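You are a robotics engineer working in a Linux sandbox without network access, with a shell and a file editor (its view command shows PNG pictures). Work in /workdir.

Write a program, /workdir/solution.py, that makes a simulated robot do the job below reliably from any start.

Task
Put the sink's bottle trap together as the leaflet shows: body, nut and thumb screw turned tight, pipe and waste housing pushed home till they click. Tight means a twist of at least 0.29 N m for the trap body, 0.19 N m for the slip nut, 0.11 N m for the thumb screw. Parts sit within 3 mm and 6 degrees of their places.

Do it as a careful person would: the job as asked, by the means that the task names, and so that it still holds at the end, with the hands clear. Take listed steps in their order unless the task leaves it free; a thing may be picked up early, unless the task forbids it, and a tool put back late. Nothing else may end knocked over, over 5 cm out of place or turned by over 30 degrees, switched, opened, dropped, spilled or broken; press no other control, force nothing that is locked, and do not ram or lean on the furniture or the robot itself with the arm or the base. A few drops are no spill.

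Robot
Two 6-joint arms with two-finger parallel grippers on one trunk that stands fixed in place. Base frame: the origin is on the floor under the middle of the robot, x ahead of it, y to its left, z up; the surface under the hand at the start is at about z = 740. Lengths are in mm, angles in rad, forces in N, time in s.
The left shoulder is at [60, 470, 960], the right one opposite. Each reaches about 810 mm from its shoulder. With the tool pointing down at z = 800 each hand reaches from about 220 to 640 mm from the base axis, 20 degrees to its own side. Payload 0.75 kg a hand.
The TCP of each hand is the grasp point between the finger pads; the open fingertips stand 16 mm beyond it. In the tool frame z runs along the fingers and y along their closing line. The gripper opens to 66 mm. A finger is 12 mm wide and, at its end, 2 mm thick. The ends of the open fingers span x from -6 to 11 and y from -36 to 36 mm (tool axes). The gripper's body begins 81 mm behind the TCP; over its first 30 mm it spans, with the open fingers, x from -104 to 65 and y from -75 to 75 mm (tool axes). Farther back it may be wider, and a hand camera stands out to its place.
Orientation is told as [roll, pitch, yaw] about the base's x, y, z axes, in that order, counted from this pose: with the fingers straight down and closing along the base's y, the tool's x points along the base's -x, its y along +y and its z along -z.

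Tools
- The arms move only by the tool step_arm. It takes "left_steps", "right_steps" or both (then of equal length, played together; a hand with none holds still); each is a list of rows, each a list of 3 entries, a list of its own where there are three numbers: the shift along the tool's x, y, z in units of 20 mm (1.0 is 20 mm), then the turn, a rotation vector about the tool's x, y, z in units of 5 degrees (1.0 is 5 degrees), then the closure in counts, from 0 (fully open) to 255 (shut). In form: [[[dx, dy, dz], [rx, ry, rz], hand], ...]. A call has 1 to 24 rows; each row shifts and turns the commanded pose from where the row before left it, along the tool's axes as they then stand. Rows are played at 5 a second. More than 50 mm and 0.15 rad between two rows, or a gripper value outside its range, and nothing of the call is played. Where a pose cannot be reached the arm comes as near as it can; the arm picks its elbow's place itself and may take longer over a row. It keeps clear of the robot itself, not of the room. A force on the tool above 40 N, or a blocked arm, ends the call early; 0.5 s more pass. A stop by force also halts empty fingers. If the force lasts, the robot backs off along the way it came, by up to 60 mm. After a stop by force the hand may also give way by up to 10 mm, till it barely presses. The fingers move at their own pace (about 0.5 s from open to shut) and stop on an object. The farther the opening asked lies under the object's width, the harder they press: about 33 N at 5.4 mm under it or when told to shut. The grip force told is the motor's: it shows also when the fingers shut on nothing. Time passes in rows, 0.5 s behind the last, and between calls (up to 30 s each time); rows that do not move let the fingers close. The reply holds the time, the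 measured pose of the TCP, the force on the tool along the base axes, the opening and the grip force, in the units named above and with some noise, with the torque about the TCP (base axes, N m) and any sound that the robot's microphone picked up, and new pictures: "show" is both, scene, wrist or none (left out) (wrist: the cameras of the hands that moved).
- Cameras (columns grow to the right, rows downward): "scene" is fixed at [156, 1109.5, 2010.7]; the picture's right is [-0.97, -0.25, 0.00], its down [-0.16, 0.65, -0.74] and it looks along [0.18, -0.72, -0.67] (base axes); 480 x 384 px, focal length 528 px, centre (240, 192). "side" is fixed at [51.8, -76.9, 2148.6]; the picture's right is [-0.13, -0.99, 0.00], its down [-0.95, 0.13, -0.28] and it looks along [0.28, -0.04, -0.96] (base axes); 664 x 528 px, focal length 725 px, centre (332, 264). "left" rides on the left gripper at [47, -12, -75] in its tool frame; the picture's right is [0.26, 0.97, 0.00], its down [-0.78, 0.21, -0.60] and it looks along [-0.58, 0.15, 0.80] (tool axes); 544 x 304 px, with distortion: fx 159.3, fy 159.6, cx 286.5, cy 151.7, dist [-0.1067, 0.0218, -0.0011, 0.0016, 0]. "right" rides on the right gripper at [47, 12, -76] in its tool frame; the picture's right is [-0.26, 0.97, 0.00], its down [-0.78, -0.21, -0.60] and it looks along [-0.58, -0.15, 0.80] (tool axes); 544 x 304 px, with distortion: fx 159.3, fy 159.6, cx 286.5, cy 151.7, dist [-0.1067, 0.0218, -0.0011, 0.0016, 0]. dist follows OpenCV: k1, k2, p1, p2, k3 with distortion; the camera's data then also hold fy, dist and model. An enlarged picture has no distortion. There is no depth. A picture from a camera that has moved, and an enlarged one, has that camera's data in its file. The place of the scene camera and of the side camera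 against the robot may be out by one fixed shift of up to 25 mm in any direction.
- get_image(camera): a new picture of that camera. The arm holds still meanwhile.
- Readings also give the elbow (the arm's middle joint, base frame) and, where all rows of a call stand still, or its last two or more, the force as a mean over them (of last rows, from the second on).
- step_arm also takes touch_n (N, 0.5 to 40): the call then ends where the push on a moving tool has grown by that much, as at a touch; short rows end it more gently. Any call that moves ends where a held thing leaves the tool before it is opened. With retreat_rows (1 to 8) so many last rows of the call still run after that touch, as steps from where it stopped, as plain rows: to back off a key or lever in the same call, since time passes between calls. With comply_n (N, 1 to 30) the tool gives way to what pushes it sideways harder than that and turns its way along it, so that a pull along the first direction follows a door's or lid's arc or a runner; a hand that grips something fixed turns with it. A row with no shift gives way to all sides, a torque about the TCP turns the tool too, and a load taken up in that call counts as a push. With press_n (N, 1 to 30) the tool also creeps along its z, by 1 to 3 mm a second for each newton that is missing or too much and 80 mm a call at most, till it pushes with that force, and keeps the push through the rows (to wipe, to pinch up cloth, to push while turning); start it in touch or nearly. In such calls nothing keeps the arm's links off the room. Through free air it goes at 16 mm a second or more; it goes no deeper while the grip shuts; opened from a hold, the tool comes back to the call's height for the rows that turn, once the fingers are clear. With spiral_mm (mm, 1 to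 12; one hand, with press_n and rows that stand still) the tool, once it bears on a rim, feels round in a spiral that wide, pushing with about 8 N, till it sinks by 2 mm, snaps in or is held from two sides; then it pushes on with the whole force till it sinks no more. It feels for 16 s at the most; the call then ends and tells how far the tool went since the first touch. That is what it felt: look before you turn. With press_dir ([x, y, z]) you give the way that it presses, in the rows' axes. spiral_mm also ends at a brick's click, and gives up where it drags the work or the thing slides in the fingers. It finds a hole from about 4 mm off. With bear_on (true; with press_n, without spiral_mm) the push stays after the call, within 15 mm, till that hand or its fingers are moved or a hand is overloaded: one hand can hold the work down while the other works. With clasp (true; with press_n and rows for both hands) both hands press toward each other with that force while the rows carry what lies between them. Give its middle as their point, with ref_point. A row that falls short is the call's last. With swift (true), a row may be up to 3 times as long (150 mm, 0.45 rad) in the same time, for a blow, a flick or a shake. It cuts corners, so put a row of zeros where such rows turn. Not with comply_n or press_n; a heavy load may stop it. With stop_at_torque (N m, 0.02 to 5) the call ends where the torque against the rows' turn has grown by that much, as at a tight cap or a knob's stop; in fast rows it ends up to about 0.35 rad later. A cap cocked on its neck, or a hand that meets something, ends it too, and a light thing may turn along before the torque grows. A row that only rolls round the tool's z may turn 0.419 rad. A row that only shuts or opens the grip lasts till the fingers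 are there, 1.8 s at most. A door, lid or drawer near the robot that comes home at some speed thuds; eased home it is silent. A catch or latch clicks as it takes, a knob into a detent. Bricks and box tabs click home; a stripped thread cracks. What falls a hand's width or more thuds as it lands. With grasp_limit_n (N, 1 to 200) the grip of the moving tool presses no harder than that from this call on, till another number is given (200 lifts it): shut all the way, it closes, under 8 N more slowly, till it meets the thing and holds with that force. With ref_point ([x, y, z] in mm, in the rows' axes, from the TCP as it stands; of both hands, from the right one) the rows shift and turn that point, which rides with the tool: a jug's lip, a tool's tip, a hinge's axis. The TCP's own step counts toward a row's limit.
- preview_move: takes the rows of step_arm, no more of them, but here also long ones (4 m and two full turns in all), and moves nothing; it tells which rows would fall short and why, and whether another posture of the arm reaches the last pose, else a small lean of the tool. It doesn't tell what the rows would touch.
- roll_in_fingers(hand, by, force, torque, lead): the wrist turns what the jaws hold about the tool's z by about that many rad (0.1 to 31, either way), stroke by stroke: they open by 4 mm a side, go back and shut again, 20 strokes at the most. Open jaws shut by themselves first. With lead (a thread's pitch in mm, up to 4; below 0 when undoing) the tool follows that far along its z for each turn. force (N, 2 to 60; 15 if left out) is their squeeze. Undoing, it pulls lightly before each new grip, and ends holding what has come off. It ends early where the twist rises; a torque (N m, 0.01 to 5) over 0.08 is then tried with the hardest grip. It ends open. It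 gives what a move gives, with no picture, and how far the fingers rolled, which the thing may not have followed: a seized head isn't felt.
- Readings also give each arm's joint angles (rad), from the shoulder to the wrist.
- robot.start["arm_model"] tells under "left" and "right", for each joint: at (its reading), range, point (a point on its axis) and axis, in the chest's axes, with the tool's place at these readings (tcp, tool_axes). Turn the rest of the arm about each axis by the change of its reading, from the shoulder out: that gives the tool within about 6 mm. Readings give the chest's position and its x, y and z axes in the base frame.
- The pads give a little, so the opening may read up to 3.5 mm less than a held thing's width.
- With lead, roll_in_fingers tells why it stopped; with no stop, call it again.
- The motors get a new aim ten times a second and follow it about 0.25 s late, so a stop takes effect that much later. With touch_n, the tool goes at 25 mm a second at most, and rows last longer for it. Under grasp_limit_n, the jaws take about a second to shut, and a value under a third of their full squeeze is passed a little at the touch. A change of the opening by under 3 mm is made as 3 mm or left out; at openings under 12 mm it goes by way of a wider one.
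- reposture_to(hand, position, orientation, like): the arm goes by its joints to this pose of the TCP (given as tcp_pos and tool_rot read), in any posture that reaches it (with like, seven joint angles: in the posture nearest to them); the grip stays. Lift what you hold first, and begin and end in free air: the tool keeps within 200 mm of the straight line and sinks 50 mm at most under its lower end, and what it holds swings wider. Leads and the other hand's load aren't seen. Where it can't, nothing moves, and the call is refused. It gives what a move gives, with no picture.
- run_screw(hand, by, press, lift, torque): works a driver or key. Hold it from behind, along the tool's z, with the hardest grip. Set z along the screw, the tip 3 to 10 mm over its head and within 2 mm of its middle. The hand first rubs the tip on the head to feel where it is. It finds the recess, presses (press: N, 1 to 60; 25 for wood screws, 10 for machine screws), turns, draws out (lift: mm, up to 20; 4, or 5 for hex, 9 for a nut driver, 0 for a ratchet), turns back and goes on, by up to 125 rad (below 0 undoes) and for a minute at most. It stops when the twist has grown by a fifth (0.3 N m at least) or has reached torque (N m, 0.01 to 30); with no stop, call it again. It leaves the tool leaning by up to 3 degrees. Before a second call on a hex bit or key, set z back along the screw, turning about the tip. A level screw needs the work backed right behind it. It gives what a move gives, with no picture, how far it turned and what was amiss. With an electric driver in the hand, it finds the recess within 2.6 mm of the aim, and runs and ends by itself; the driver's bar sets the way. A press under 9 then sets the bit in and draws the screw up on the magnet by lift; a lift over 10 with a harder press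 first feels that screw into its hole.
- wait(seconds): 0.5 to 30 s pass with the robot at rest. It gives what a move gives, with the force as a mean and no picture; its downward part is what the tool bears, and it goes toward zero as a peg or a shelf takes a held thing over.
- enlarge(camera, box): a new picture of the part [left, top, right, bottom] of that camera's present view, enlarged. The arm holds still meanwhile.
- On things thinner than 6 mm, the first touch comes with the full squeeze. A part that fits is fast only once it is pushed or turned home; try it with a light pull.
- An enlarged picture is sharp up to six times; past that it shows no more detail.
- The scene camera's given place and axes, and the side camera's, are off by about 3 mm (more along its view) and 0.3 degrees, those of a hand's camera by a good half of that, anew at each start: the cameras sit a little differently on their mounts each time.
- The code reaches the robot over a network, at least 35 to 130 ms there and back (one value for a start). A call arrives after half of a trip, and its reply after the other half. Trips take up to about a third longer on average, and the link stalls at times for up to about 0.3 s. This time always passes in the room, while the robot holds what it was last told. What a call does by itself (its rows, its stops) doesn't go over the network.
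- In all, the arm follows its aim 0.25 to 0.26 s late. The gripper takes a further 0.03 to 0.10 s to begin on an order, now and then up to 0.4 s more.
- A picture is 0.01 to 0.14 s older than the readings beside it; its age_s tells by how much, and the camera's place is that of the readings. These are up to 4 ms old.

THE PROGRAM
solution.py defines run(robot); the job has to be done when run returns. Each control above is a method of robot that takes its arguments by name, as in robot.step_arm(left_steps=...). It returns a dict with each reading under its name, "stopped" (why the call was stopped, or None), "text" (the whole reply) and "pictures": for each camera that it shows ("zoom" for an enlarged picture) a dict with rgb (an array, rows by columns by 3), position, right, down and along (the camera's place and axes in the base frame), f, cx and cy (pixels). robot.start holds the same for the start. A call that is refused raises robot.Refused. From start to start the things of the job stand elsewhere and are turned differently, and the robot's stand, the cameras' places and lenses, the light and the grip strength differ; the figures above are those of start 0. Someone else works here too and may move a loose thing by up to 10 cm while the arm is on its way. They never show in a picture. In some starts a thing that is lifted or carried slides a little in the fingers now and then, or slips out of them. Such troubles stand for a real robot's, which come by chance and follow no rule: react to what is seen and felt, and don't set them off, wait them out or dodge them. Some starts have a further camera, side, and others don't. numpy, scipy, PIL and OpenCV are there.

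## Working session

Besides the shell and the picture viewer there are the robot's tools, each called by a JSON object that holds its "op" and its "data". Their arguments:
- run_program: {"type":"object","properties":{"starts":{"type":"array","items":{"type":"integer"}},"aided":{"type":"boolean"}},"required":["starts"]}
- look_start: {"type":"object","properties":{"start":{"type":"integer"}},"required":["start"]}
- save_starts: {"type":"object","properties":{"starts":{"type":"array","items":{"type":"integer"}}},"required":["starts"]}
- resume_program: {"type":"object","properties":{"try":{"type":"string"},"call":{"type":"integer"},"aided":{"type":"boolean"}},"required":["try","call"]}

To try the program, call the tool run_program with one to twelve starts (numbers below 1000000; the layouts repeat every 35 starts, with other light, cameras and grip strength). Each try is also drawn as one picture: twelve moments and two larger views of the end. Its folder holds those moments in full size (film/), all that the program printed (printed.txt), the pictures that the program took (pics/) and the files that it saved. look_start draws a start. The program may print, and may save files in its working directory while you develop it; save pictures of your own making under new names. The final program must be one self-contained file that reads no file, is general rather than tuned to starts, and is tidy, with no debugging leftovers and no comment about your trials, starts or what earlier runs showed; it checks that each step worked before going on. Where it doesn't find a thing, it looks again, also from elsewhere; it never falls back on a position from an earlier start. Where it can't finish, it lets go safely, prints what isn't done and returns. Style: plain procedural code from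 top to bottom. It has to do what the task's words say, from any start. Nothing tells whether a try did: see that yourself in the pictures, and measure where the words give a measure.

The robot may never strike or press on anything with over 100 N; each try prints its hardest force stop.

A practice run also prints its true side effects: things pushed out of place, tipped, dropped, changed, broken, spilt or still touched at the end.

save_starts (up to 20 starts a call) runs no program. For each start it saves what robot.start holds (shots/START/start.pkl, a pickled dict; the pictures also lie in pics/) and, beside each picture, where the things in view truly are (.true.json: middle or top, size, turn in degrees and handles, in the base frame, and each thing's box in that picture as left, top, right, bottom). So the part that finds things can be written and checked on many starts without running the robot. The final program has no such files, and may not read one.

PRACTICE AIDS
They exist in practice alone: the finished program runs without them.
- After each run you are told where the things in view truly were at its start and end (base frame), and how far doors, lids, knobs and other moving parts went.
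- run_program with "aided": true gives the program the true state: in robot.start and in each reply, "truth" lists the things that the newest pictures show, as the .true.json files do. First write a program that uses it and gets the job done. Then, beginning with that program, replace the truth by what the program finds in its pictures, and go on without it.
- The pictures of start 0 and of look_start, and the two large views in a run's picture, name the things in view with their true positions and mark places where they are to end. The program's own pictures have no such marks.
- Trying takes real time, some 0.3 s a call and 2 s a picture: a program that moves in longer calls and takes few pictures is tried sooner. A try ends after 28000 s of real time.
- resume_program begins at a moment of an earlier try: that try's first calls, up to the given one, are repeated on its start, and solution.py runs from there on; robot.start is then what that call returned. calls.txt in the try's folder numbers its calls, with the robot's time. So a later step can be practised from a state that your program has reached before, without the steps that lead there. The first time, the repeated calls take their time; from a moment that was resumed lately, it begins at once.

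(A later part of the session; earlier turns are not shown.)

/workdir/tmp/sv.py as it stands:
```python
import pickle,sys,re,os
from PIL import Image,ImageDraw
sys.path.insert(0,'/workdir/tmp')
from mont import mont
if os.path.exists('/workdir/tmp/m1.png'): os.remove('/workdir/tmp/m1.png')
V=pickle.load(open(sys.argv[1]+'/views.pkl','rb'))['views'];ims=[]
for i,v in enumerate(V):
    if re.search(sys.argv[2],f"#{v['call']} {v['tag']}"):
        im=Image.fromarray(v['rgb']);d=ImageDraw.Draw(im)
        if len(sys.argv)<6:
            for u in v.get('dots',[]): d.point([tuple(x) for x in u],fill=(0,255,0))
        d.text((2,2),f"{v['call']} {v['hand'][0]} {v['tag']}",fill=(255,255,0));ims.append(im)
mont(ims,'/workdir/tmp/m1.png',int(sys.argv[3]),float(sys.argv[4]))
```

View /workdir/tmp/m1.png

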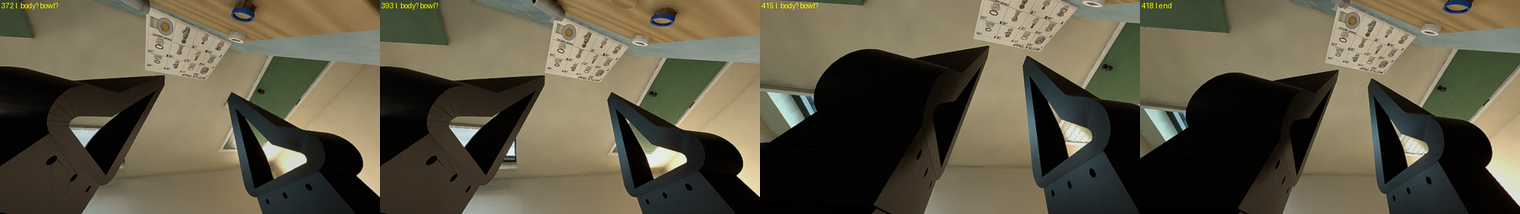

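```bash
cd /workdir; ls; wc src/*.py dev/*.py; cat build.sh o.sh
```

```text
build.sh
dev
o.sh
pics
runs
shots
solution.py
src
start0
tmp
   179    769   5844 src/1_geometry.py
   227   1659  11677 src/2_parts.py
   198   1388  11007 src/3a_vision.py
   140    992   7569 src/3b_finding.py
   178   1147   9028 src/4_motion.py
   211   1300  10193 src/5_looking.py
   295   1800  13192 src/6_handling.py
    82    477   3810 src/7_steps.py
    42    140   2136 dev/base0.py
   104    471   7337 dev/dbg.py
    30     93   1621 dev/e1.py
    10     14    456 dev/e2.py
    14     30    860 dev/e3.py
    29     66   1777 dev/e4.py
   102    329   5192 dev/kin.py
    17     60   1180 dev/off.py
   116    239   7819 dev/vis.py
  1974  10974 100698 total
#!/bin/bash
# ./build.sh            -> final;  ./build.sh exp.py -> with dev tools and an experiment
cd /workdir; cat src/[1-9]*.py > solution.py
if [ -n "$1" ]; then cat dev/dbg.py "$@" >> solution.py; fi
python -c "compile(open('solution.py').read(),'s','exec')"
#!/bin/bash
# o.sh [regex cols scale raw] : newest run's log (+ montage)
cd /workdir; R=$(ls -d runs/* | tail -1); date +%H:%M; echo $R; grep -v -e restored -e '^    *[~^]' $R/o.txt | cut -c1-${W:-160}
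if [ -n "$1" ]; then python tmp/sv.py $R "$@"; fi
```

```bash
cd /workdir; cat src/1_geometry.py src/2_parts.py
```

```text
"""Puts the bottle trap together in the leaflet's order.

The hand cameras find the parts by fitting their outlines. Every fit also refines a model of
each arm's own errors, so that the arms can be steered by their joint readings.
Lengths are in mm, angles in rad, poses are 4x4 matrices.
"""
import itertools
from types import SimpleNamespace as Record

import cv2
import numpy as np
from numpy.linalg import norm
from scipy.spatial import ConvexHull

# ---------------------------------------------------------------- geometry

X, Y, Z = np.eye(3)
PI = np.pi


def rot(vector):
    return cv2.Rodrigues(np.array(vector, float))[0]


def rotvec(matrix):
    return cv2.Rodrigues(np.array(matrix[:3, :3]))[0].ravel()


def frame(turn=np.eye(3), place=(0, 0, 0)):
    pose = np.eye(4)
    pose[:3, :3], pose[:3, 3] = turn, place
    return pose


def shift(vector):
    return frame(place=vector)


def inv(pose):
    return frame(pose[:3, :3].T, -pose[:3, 3] @ pose[:3, :3])


def apply(pose, points):
    return np.asarray(points) @ pose[:3, :3].T + pose[:3, 3]


def unit(vector):
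    return vector / (norm(vector, axis=-1, keepdims=True) + 1e-12)


def skew(v):
    return np.array([[0, -v[2], v[1]], [v[2], 0, -v[0]], [-v[1], v[0], 0]])


def angle(a, b):
    return np.arccos(np.clip(unit(a) @ unit(b), -1, 1))


def heading(yaw):
    return np.array([np.cos(yaw), np.sin(yaw), 0])


def twisted(pose, twist, about):
    """The pose shifted by twist[:3] and turned by twist[3:] about a point."""
    turn = rot(twist[3:])
    return frame(turn, about + twist[:3] - turn @ about) @ pose


def carry_twist(source, target):
    """Maps a twist about one point to the same motion told about another point."""
    matrix = np.eye(6)
    matrix[:3, 3:] = skew(source - target)
    return matrix


def turn_twist(turn):
    matrix = np.zeros((6, 6))
    matrix[:3, :3] = matrix[3:, 3:] = turn
    return matrix


def pointing(yaw, tilt=0.0, spin=0.0):
    """Tool axes: fingers down, then raised by tilt toward yaw, then rolled by spin."""
    return rot(Z * yaw) @ rot(Y * (PI - tilt)) @ rot(Z * spin)


# ---------------------------------------------------------------- the arms

HANDS = ("left", "right")
OTHER = {"left": "right", "right": "left"}
SIDE = {"left": 1, "right": -1}
SHOULDER = {hand: np.array([60.0, 470 * SIDE[hand], 960]) for hand in HANDS}
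JOINT_AXES = (2, 1, 1, 2, 1, 2)
LINKS = np.array([[0, 0, 0], [59.55, 0, 300], [0, 0, 0], [0, 0, 300], [0, 0, 0], [0, 0, 199.75]])
JOINT_LOW = np.array([-3.0, -1.75, 0.42, -2.95, 0.25, -3.0])
JOINT_HIGH = np.array([3.0, 1.20, 3.05, 2.95, 2.15, 3.0])

# An arm's errors: joint offsets, shift and turn of its foot, shift and turn of its camera.
ERROR_SPREAD = np.tile([.02, .015, .015, .04, .02, .04] + [3] * 3 + [.01] * 3 + [2] * 3 + [.008] * 3, 2)
ERROR_SLOT = {"left": slice(0, 18), "right": slice(18, 36)}

state = Record()


def chain(hand, joints):
    """The tool's pose by the motors' readings, and each joint's axis and place."""
    turn, place, axes, places = np.eye(3), SHOULDER[hand], [], []
    for value, axis, link in zip(joints, JOINT_AXES, LINKS):
        axes.append(turn[:, axis])
        places.append(place)
        turn = turn @ rot((X, Y, Z)[axis] * value)
        place = place + turn @ link
    return frame(turn, place), np.array(axes), np.array(places)


def read_pose(hand, joints):
    return chain(hand, joints)[0]


def jacobian(hand, joints):
    pose, axes, places = chain(hand, joints)
    return np.vstack([np.cross(axes, pose[:3, 3] - places).T, axes.T])


def read_joints(hand, pose):
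    """The joints at which the motors would read this pose; None out of reach."""
    wrist = apply(pose, -LINKS[5]) - SHOULDER[hand]
    upper, fore, crank = norm(LINKS[1]), norm(LINKS[3]), np.arctan2(LINKS[1, 0], LINKS[1, 2])
    cosine = (wrist @ wrist - upper ** 2 - fore ** 2) / (2 * upper * fore)
    if abs(cosine) > 1:
        return None
    bend = np.arccos(cosine)
    waist = np.arctan2(wrist[1], wrist[0])
    lean = np.arctan2(norm(wrist[:2]), wrist[2]) - np.arctan2(fore * np.sin(bend), upper + fore * cosine)
    m = (rot(Z * waist) @ rot(Y * (lean + bend))).T @ pose[:3, :3]
    return np.array([waist, lean - crank, bend + crank, np.arctan2(m[1, 2], m[0, 2]),
                     np.arccos(np.clip(m[2, 2], -1, 1)), np.arctan2(m[2, 1], -m[2, 0])])


def joints_near(hand, joints, pose, hold):
    """The joints that read this pose, found from close ones; hold weighs keeping to those."""
    now, scale = read_pose(hand, joints), np.repeat([1 / 200, 1], 3)
    miss = np.r_[pose[:3, 3] - now[:3, 3], rotvec(pose @ inv(now))] * scale
    system = np.vstack([jacobian(hand, joints) * scale[:, None], hold * np.eye(6)])
    return joints + np.linalg.lstsq(system, np.r_[miss, np.zeros(6)], rcond=None)[0]


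def foot_pose(hand):
    return twisted(np.eye(4), state.errors[ERROR_SLOT[hand]][6:12], SHOULDER[hand])


def tool_pose(hand, joints=None):
    """Where the tool truly is at these joint readings."""
    joints = state.joints[hand] if joints is None else joints
    return foot_pose(hand) @ read_pose(hand, joints + state.errors[ERROR_SLOT[hand]][:6])


def joints_for(hand, pose):
    """The joint readings that truly put the tool at this pose; None where there are none."""
    joints = read_joints(hand, inv(foot_pose(hand)) @ pose)
    if joints is None:
        return None
    joints = joints - state.errors[ERROR_SLOT[hand]][:6]
    return joints if (joints > JOINT_LOW).all() and (joints < JOINT_HIGH).all() else None


def camera_mount(hand):
    mount = state.mount[hand]
    return twisted(mount, state.errors[ERROR_SLOT[hand]][12:], mount[:3, 3])


def bearing(hand, place):
    return np.arctan2(place[1] - SHOULDER[hand][1], place[0] - SHOULDER[hand][0])


def reach(hand, place):
    return norm((place - SHOULDER[hand])[:2])


# ---------------------------------------------------------------- the parts' shapes

TABLE_TOP, BOARD_TOP = 740.0, 752.0

# Sections of the round parts: radius, height, and whether that corner shows as an edge
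# (-1: neither it nor the side that follows is a real outline).
PROFILES = {
    "bowl": [(0, 0, 0), (26, 0, 1), (26, 27, 0), (29, 27, 1), (29, 30, 1), (24.3, 30, 0), (24.3, 41.2, 1),
             (23, 43, 1), (20.9, 43, 1), (20.9, 3, 0), (0, 3, 0)],
    "seal": [(25, 0, 0), (28.5, 0, 1), (28.5, 3, 1), (25, 3, 1)],
    "body": [(25.4, 0, 1), (28.5, 0, 1), (28.5, 14.2, 1), (27.8, 14.2, 0), (27.7, 59.7, 1), (25.6, 61.7, 1),
             (23.1, 61.7, 0), (23.1, 78, 1), (20.7, 78, 1), (20.7, 74.5, 0), (16.4, 74.5, 1), (16.4, 58, 0),
             (24.7, 58, 0)],
    "washer": [(16.4, 0, 0), (20.5, 0, 1), (20.5, 6, 1), (17.5, 6, 1), (16.4, 5, 1)],
    "nut": [(24.2, 0, 1), (27.5, 0, 1), (27.5, 18, 1), (26.5, 19, 0), (18, 19, 1), (16.4, 18, 0), (16.4, 16, 1),
            (24.2, 16, 0)],
    "pipe": [(13, 0, 1), (15, 0, 1), (16, 1.2, 1), (16, 67, 0), (19, 67, 1), (19, 71, 1), (16, 71, 0),
             (16, 83.8, 1), (15, 85, 1), (13, 85, 1)],
    "housing": [(16.7, 0, 0), (19.8, 0, 1), (19.8, 18.4, 0), (28.5, 27, 1), (28.5, 36, 1), (21.2, 36, 0),
                (21.2, 38, 1), (20.4, 39, 1), (18.2, 39, 1), (18.2, 20, 0)],
    "gasket": [(22, 0, 0), (28.5, 0, 1), (28.5, 4, 1), (22, 4, 1)],
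    "strainer": [(3.8, 0, 0), (17, 0, 1), (17, 9.5, 0), (29, 9.5, 1), (29, 11, 0), (28.2, 12, 1), (16.4, 12, 1),
                 (15.6, 11, 0), (15.6, 2, 0), (3.8, 2, 1)],
    "screw": [(0, 0, 0), (2, 0, 1), (3, 1, 0), (3, 14, 0), (7, 14, 1), (7, 25, 0), (12, 25, 1), (12, 36.2, 1),
              (11, 37, 1), (0, 37, 0)],
    "block": [(3.7, 0, 0), (15, 0, -1), (15, 16, 0), (3.7, 16, 1)],
    **{ring + " peg": [(0, 0, 0), (radius, 0, 0), (radius, 12, 0), (radius - 1, 13, 1), (0, 13, 0)]
       for ring, radius in (("seal", 23.6), ("washer", 15.3), ("gasket", 20.8))},
}
FIXTURES = {"seal peg": (-60, 130), "washer peg": (-60, 220), "gasket peg": (-60, -130), "block": (-10, -310)}
BOARD_HALF = np.array([170, 380])
OUTLET = [(12.4, 20, 0), (16.1, 20, 0), (16.1, 51.6, 1), (12.4, 51.6, 1)]
BOSS = [(3, 20, 0), (7, 20, -1), (7, 28, 1), (3.3, 28, 1)]


def make_shape(pieces, lines=()):
    """Round pieces, each with its pose in the shape's frame, and straight edges."""
    pieces = [(np.array(profile, float), pose) for profile, pose in pieces]
    rims = [apply(pose, [r * heading(yaw) + z * Z for r, z, _ in profile for yaw in np.arange(16) * PI / 8])
            for profile, pose in pieces]
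    points = np.vstack(rims + [np.array(line) for line in lines])
    hull = points[ConvexHull(points).vertices]
    middle = Z * (hull[:, 2].min() + hull[:, 2].max()) / 2
    drums = [(inv(pose), np.array([(max(a[0], b[0]), a[1], b[1]) for a, b in zip(profile, profile[1:]) if b[1] > a[1]]))
             for profile, pose in pieces]
    return Record(pieces=pieces, lines=lines, hull=hull, drums=drums, middle=middle, height=hull[:, 2].max(),
                  size=norm(hull - middle, axis=1).max())


def part_shape(name):
    pieces, lines = [(PROFILES[name], np.eye(4))], []
    if name == "body":
        pieces.append((OUTLET, frame(rot(Y * PI / 2), Z * 37.7)))
    if name == "housing":
        pieces.append((BOSS, np.eye(4)))
    if name == "block":
        corners = [21.2 * heading(PI / 4 + k * PI / 2) + 16 * Z for k in range(5)]
        lines = list(zip(corners, corners[1:]))
    return make_shape(pieces, lines)


SHAPES = {name: part_shape(name) for name in PROFILES}


def ray_hits(shape, origins, ways):
    """How far along each ray it crosses the shape's faces (nan for a miss)."""
    found = []
    for profile, pose in shape.pieces:
        a, b = profile[:, :2], np.roll(profile[:, :2], -1, 0)
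        flat = a[:, 1] == b[:, 1]
        slope = (b[:, 0] - a[:, 0]) / np.where(flat, 1, b[:, 1] - a[:, 1])
        px, py, pz = apply(inv(pose), origins).T[:, :, None]
        dx, dy, dz = (ways @ pose[:3, :3]).T[:, :, None]
        r0, r1 = a[:, 0] + slope * (pz - a[:, 1]), slope * dz
        qa, qb, qc = dx * dx + dy * dy - r1 * r1, px * dx + py * dy - r0 * r1, px * px + py * py - r0 * r0
        with np.errstate(all="ignore"):
            root = np.sqrt(qb * qb - qa * qc)
            for t in ((root - qb) / qa, (-root - qb) / qa):
                z = pz + t * dz
                found.append(np.where(~flat & ((z - a[:, 1]) * (z - b[:, 1]) <= 0), t, np.nan))
            t = (a[flat, 1] - pz) / dz
            r = np.hypot(px + t * dx, py + t * dy)
            found.append(np.where((r - a[flat, 0]) * (r - b[flat, 0]) <= 0, t, np.nan))
    return np.hstack(found)


def piece_edges(profile, eye, gap):
    """Rows of point, direction and outward normal along a round piece's rims and flanks."""
    sides = np.roll(profile[:, :2], -1, 0) - profile[:, :2]
    lengths = norm(sides, axis=1)
    normals = np.c_[sides[:, 1], -sides[:, 0]] / lengths[:, None]
    rows = []
    for i, (r, z, shows) in enumerate(profile):
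        if shows > 0:
            count = max(12, int(2 * PI * r / gap))
            yaw = np.arange(count) * 2 * PI / count
            out = np.stack([np.cos(yaw), np.sin(yaw), 0 * yaw], 1)
            corner = normals[i] + normals[i - 1]
            rows.append(np.stack([r * out + z * Z, out @ skew(-Z), corner[0] * out + corner[1] * Z], 1))
        if shows >= 0 and normals[i, 0] > .3 and lengths[i] > 1.2:
            cosine = (r - normals[i, 1] / normals[i, 0] * (eye[2] - z)) / (norm(eye[:2]) + 1e-9)
            for sign in (1, -1) if abs(cosine) < 1 else ():
                out = heading(np.arctan2(eye[1], eye[0]) + sign * np.arccos(cosine))
                along = sides[i, 0] * out + sides[i, 1] * Z
                count = max(1, int(lengths[i] / gap))
                flank = np.tile([r * out + z * Z, along / lengths[i], normals[i, 0] * out + normals[i, 1] * Z],
                                (count, 1, 1))
                flank[:, 0] += (np.arange(count)[:, None] + .5) / count * along
                rows.append(flank)
    return np.concatenate(rows)


def outline(shape, pose, gap):
    """The edges that a camera sees of a shape at this pose in its frame: points, directions, weights."""
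    eye = inv(pose)[:3, 3]
    rows = []
    for profile, place in shape.pieces:
        rows.append(piece_edges(profile, apply(inv(place), eye), gap) @ place[:3, :3].T)
        rows[-1][:, 0] += place[:3, 3]
    for a, b in shape.lines:
        rows.append([[point, unit(b - a), Z] for point in np.linspace(a, b, int(norm(b - a) / gap))])
    points, ways, normals = np.concatenate(rows).transpose(1, 0, 2)
    hits = ray_hits(shape, points + .03 * normals, unit(eye - points))
    seen = ~(hits > 0).any(1)
    weights = np.where(~(hits < 0).any(1), 1, np.where((hits > -1.5).any(1), .4, .8))
    return apply(pose, points[seen]), ways[seen] @ pose[:3, :3].T, weights[seen]


# A finger's corners in the tool frame, y counted outward from its pad.
FINGER = np.array([(x, y, z) for xs, ys, z in (((-6, 8), (0, 3), 16), ((-19, 19), (2, 28), -40), ((-21, 21), (0, 42), -70))
                   for x in xs for y in ys], float)


def finger_points(width):
    """Points on the outside of each finger, the closer together the nearer its tip."""
    rims = [np.vstack([rim, (rim[:2] + rim[2:]) / 2]) for rim in FINGER.reshape(3, 4, 3)]
    points = np.vstack([rims[0] + (rims[1] - rims[0]) * part for part in (0, .07, .15, .25, .35, .5, .7, 1)] + rims[2:])
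    return [(points + Y * width / 2) * [1, sign, 1] - .7 * Y for sign in (1, -1)]


# ---------------------------------------------------------------- where things are

def new_thing(name, pose, spread, hand=None):
    """A belief about a part's pose: in the room, or in the tool frame of the hand that holds it."""
    shape = state.shapes[name]
    spread = np.array(spread, float)
    return Record(name=name, shape=shape, hand=hand, guess=pose, spread=spread, twist=np.zeros(6), sightings=[],
                  pivot=12 * Z if hand else apply(pose, shape.middle), gain=np.zeros((6, 36)), cov=np.diag(spread ** 2))


def own_pose(thing):
    return twisted(thing.guess, thing.twist, thing.pivot)


def pose_of(thing):
    return tool_pose(thing.hand) @ own_pose(thing) if thing.hand else own_pose(thing)


def middle_of(thing):
    return apply(pose_of(thing), thing.shape.middle)


def arm_effect(hand, joints, point):
    """How a point that rides on the tool moves with the arm's joint and foot errors."""
    _, axes, places = chain(hand, joints + state.errors[ERROR_SLOT[hand]][:6])
    return np.hstack([np.vstack([np.cross(axes, point - places).T, axes.T]), carry_twist(SHOULDER[hand], point)])


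def expected_view(thing, view):
    """The thing's pose in a camera's frame, and how that depends on the arms' errors and its own."""
    tool = tool_pose(view.hand, view.joints[view.hand])
    camera = tool @ camera_mount(view.hand)
    parent = tool_pose(thing.hand, view.joints[thing.hand]) if thing.hand else np.eye(4)
    pose = parent @ own_pose(thing)
    middle = apply(pose, thing.shape.middle)
    by_arms = np.zeros((6, 36))
    by_arms[:, ERROR_SLOT[view.hand]] = -np.hstack([arm_effect(view.hand, view.joints[view.hand], middle),
                                                    carry_twist(camera[:3, 3], middle) @ turn_twist(tool[:3, :3])])
    if thing.hand:
        by_arms[:, ERROR_SLOT[thing.hand]][:, :12] += arm_effect(thing.hand, view.joints[thing.hand], middle)
    by_own = carry_twist(apply(parent, thing.pivot + thing.twist[:3]), middle) @ turn_twist(parent[:3, :3])
    to_camera = turn_twist(camera[:3, :3].T)
    return inv(camera) @ pose, to_camera @ by_arms, to_camera @ by_own


def pose_gap(shape, a, b):
    """The twist about the shape's middle that leads from pose b to pose a."""
    return np.r_[apply(a, shape.middle) - apply(b, shape.middle), rotvec(a @ inv(b))]


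def adjust(rounds=2):
    """Fits the arms' errors and the things' poses to all sightings so far."""
    for _ in range(rounds):
        normal, pull = np.diag(ERROR_SPREAD ** -2), -state.errors / ERROR_SPREAD ** 2
        for thing in state.sighted:
            block, side = np.zeros((42, 42)), np.zeros(42)
            for sighting in thing.sightings:
                pose, by_arms, by_own = expected_view(thing, sighting)
                miss = sighting.offset - pose_gap(thing.shape, pose, sighting.pose)
                sighting.misfit = miss @ sighting.weight @ miss
                effect = np.hstack([by_arms, by_own])
                weighed = effect.T @ sighting.weight / (1 + sighting.age * sighting.misfit / 20)
                block += weighed @ effect
                side += weighed @ miss
                sighting.age = 1
            thing.cov = np.linalg.inv(block[36:, 36:] + np.diag(thing.spread ** -2))
            thing.gain = thing.cov @ block[36:, :36]
            step = thing.cov @ (side[36:] - thing.twist / thing.spread ** 2)
            thing.twist = thing.twist + step
            normal += block[:36, :36] - block[:36, 36:] @ thing.gain
            pull += side[:36] - block[:36, 36:] @ step
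        state.errors_cov = np.linalg.inv(normal)
        step = state.errors_cov @ pull
        state.errors = state.errors + step
        for thing in state.sighted:
            thing.twist = thing.twist - thing.gain @ step


def add_sighting(thing, sighting):
    if not thing.sightings:
        state.sighted.append(thing)
        if not thing.hand:  # Where on the table a part was expected tells nothing about the arms.
            thing.spread[:2] = 30
    thing.sightings.append(sighting)
    adjust()
```

```bash
cd /workdir; cat src/4_motion.py
```

```text
# ---------------------------------------------------------------- moving

OPEN = 66.0
TRAVEL_FLOOR = BOARD_TOP + 43
PARKED = {hand: np.array([.1 * SIDE[hand], -.45, 1.8, 0, 1.79, 0]) for hand in HANDS}
STIFFNESS = 2.1  # N for each mm that an arm's aim lies beyond what it touches

# The gripper behind its fingers, as balls in the tool frame: x, y, z, radius.
GRIPPER_BALLS = np.array(
    [(x, y, z, 15) for x in (-10, 12) for y in (-62, -31, 0, 31, 62) for z in (-94, -112)]
    + [(-84, 0, -104, 27), (-50, 0, -120, 22), (47, 0, -82, 18), (0, 0, -140, 34), (0, 0, -172, 34), (0, 0, -200, 38)],
    float)


class Trouble(Exception):
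    """A step did not go as planned."""


def arm_balls(hand, joints, width):
    """Centres and radii of balls that stand for the fingers, the gripper and the forearm."""
    tool, _, places = chain(hand, joints + state.errors[ERROR_SLOT[hand]][:6])
    fingers = np.vstack(finger_points(width))
    centres = np.vstack([apply(tool, fingers), apply(tool, GRIPPER_BALLS[:, :3]), np.linspace(places[4], places[2], 7)[1:]])
    return apply(foot_pose(hand), centres), np.r_[np.zeros(len(fingers)), GRIPPER_BALLS[:, 3], [42] * 6]


def held_by(hand):
    return next((thing for thing in state.things.values() if thing.hand == hand), None)


def distance_to(thing, points):
    """Distance from points to the drums that enclose the thing."""
    distances, local = [], apply(inv(pose_of(thing)), points)
    for to_piece, drums in thing.shape.drums:
        x, y, z = apply(to_piece, local).T[:, :, None]
        out = np.array([np.hypot(x, y) - drums[:, 0], np.maximum(z - drums[:, 2], drums[:, 1] - z)])
        distances.append(norm(np.maximum(out, 0), axis=0) + np.minimum(out.max(0), 0))
    return np.hstack(distances).min(1)


def clearance(hand, joints, width=None, spare=(), at_work=False):
    """The least room between an arm with its load and the board, the leaflet, the things and the other arm.

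    At work, the load is not counted and the fingers may come right down to the table."""
    centres, radii = arm_balls(hand, joints, state.width[hand] if width is None else width)
    load = held_by(hand)
    if load and not at_work:
        points = apply(tool_pose(hand, joints) @ own_pose(load), load.shape.hull)
        centres, radii = np.vstack([centres, points]), np.r_[radii, np.zeros(len(points))]
    room = centres[:, 2] - (np.where(radii == 0, TABLE_TOP - 50, BOARD_TOP) if at_work else TRAVEL_FLOOR)
    beyond = centres[:, 0] - state.leaflet_x - .36 * (np.minimum(centres[:, 2], 1005) - TABLE_TOP)
    room = np.minimum(room, np.maximum.reduce([-beyond, centres[:, 2] - 1010, state.leaflet_y - centres[:, 1]]))
    for thing in state.things.values():
        if thing is not load and thing.name not in spare:
            if (norm(centres - middle_of(thing), axis=1) - radii).min() < thing.shape.size + 40:
                room = np.minimum(room, distance_to(thing, centres))
    if "arm" not in spare:
        others, sizes = arm_balls(OTHER[hand], state.joints[OTHER[hand]], state.width[OTHER[hand]])
        room = np.minimum(room, (norm(centres[:, None] - others, axis=2) - sizes).min(1) - 5)
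    return min((room - radii).min(), 40)


def note(reply):
    """Keeps the readings of a reply; the tool's pose gives the joints their last digits."""
    for hand in HANDS:
        roll, pitch, yaw = reply[hand + "_tool_rot"]
        turn = rot(Z * yaw) @ rot(Y * pitch) @ rot(X * roll) @ pointing(0)
        joints = np.array(reply[hand + "_joint angles"])[[0, 1, 3, 4, 5, 6]]
        joints[[0, 3, 5]] *= -SIDE[hand]
        state.joints[hand] = joints_near(hand, joints, frame(turn, reply[hand + "_tcp_pos"]), 1)
        state.width[hand] = reply[hand + "_gripper_width"]
    state.reply = reply


def play(hand, aims, **options):
    """Sends the arm's aim through these poses (as the motors read them). Tells whether it got through."""
    rows, closure = [], int(round(255 * (1 - state.opening[hand] / OPEN)))
    for aim in aims:
        start = state.aim[hand]
        twist = np.r_[aim[:3, 3] - start[:3, 3], rotvec(aim @ inv(start))]
        count = int(max(norm(twist[:3]) / 49, norm(twist[3:]) / .147)) + 1
        for k in range(count):
            pose = twisted(start, twist * (k + 1) / count, start[:3, 3])
            step, state.aim[hand] = inv(state.aim[hand]) @ pose, pose
            rows.append([np.round(step[:3, 3] / 20, 6).tolist(), np.round(np.degrees(rotvec(step)) / 5, 6).tolist(), closure])
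    for first in range(0, len(rows), 24):
        note(state.robot.step_arm(**{hand + "_steps": rows[first:first + 24]}, **options))
        if state.reply["stopped"]:
            state.aim[hand] = read_pose(hand, state.joints[hand])
            return False
    if "press_n" in options:  # The arm has moved its own aim along the tool.
        depth = (inv(state.aim[hand]) @ read_pose(hand, state.joints[hand]))[2, 3] + options["press_n"] / STIFFNESS
        state.aim[hand] = state.aim[hand] @ shift(depth * Z)
    return True


def pause(hand, rows=1):
    play(hand, [state.aim[hand]] * rows)


def joint_path(hand, corners, stride):
    """Joint readings along straight legs in joint space, easing in and out, each step a legal row."""
    dense = np.vstack([corners[:1]] + [np.linspace(a, b, 13)[1:] for a, b in zip(corners, corners[1:])])
    poses = [read_pose(hand, joints) for joints in dense]
    steps = [max(norm(a[:3, 3] - b[:3, 3]) / stride, norm(rotvec(inv(a) @ b)) / .125, np.abs(turn).max() / .2, 1e-6)
             for a, b, turn in zip(poses, poses[1:], np.diff(dense, axis=0))]
    gone = np.r_[0, np.cumsum(steps)]
    count = int(gone[-1] + 2.2)
    pace = np.minimum(1, .45 * np.minimum(np.arange(count) + 1, count - np.arange(count)))
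    stops = np.cumsum(pace) / pace.sum() * gone[-1]
    return np.array([np.interp(stops, gone, column) for column in dense.T]).T


def raised(hand, joints, lift):
    """Joints with the tool this much higher, drawn in toward the shoulder if the reach asks for it."""
    pose = tool_pose(hand, joints)
    for back in (0, .3, .7, 1.2):
        higher = joints_for(hand, shift(lift * (Z - back * heading(joints[0]))) @ pose)
        if higher is not None and np.abs(higher - joints).max() < 1:
            return higher
    return joints - [0, lift / 500, 0, 0, 0, 0]


def find_path(hand, goal, spare=()):
    start = state.joints[hand]
    ends = [(tool_pose(hand, joints)[:3, 3], clearance(hand, joints, spare=spare)) for joints in (start, goal)]
    routes = [[start, raised(hand, start, a), raised(hand, goal, b), goal]
              for a, b in ((0, 0), (40, 0), (0, 40), (40, 40), (110, 30), (30, 110), (110, 110), (230, 40), (40, 230),
                           (230, 230))]
    routes += [[start, raised(hand, start, lift), PARKED[hand], raised(hand, goal, lift), goal] for lift in (60, 200)]
    for route in routes:
        for joints in joint_path(hand, route, 15):
            place = tool_pose(hand, joints)[:3, 3]
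            needed = min([22] + [room - 3 + .2 * norm(place - end) for end, room in ends])
            if clearance(hand, joints, spare=spare) < needed:
                break
        else:
            return joint_path(hand, route, 20 if held_by(hand) else 36)
    return None


def travel(hand, goal):
    """Takes an arm to these joints through free air, moving the other one aside if it is in the way."""
    path = find_path(hand, goal) if clearance(hand, goal) >= min(20, clearance(hand, goal, spare=["arm"])) else None
    if path is None and np.abs(state.joints[OTHER[hand]] - PARKED[OTHER[hand]]).max() > .2 and goal is not PARKED[hand]:
        travel(OTHER[hand], PARKED[OTHER[hand]])
        path = find_path(hand, goal)
    if path is None:
        raise Trouble(f"the {hand} arm has no free way")
    aims = [read_pose(hand, joints) for joints in path]
    if not play(hand, [read_pose(hand, state.joints[hand])] + aims + aims[-1:]):
        raise Trouble(f"the {hand} arm was stopped: {state.reply['stopped']}")


def park(hand):
    if np.abs(state.joints[hand] - PARKED[hand]).max() > .2:
        travel(hand, PARKED[hand])


def slide(hand, vector, stride=8.0, **options):
    """Shifts the arm's aim along a straight line without turning it."""
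    count = int(norm(vector) / stride) + 1
    return play(hand, [shift(vector * (k + 1) / count) @ state.aim[hand] for k in range(count)], **options)


def start_up(robot):
    state.robot, state.joints, state.width = robot, {}, {}
    note(robot.start)
    state.lens = robot.start["pictures"]
    state.aim = {hand: read_pose(hand, state.joints[hand]) for hand in HANDS}
    state.mount = {hand: inv(state.aim[hand]) @ picture_pose(state.lens[hand]) for hand in HANDS}
    state.opening = {hand: OPEN for hand in HANDS}
    state.errors, state.errors_cov = np.zeros(36), np.diag(ERROR_SPREAD ** 2)
    state.things, state.sighted, state.wood = {}, [], {}
    state.shapes, state.holds, state.on_pegs = dict(SHAPES), dict(HOLDS), set(RINGS)
    state.leaflet_x, state.leaflet_y = 570, -1000
```

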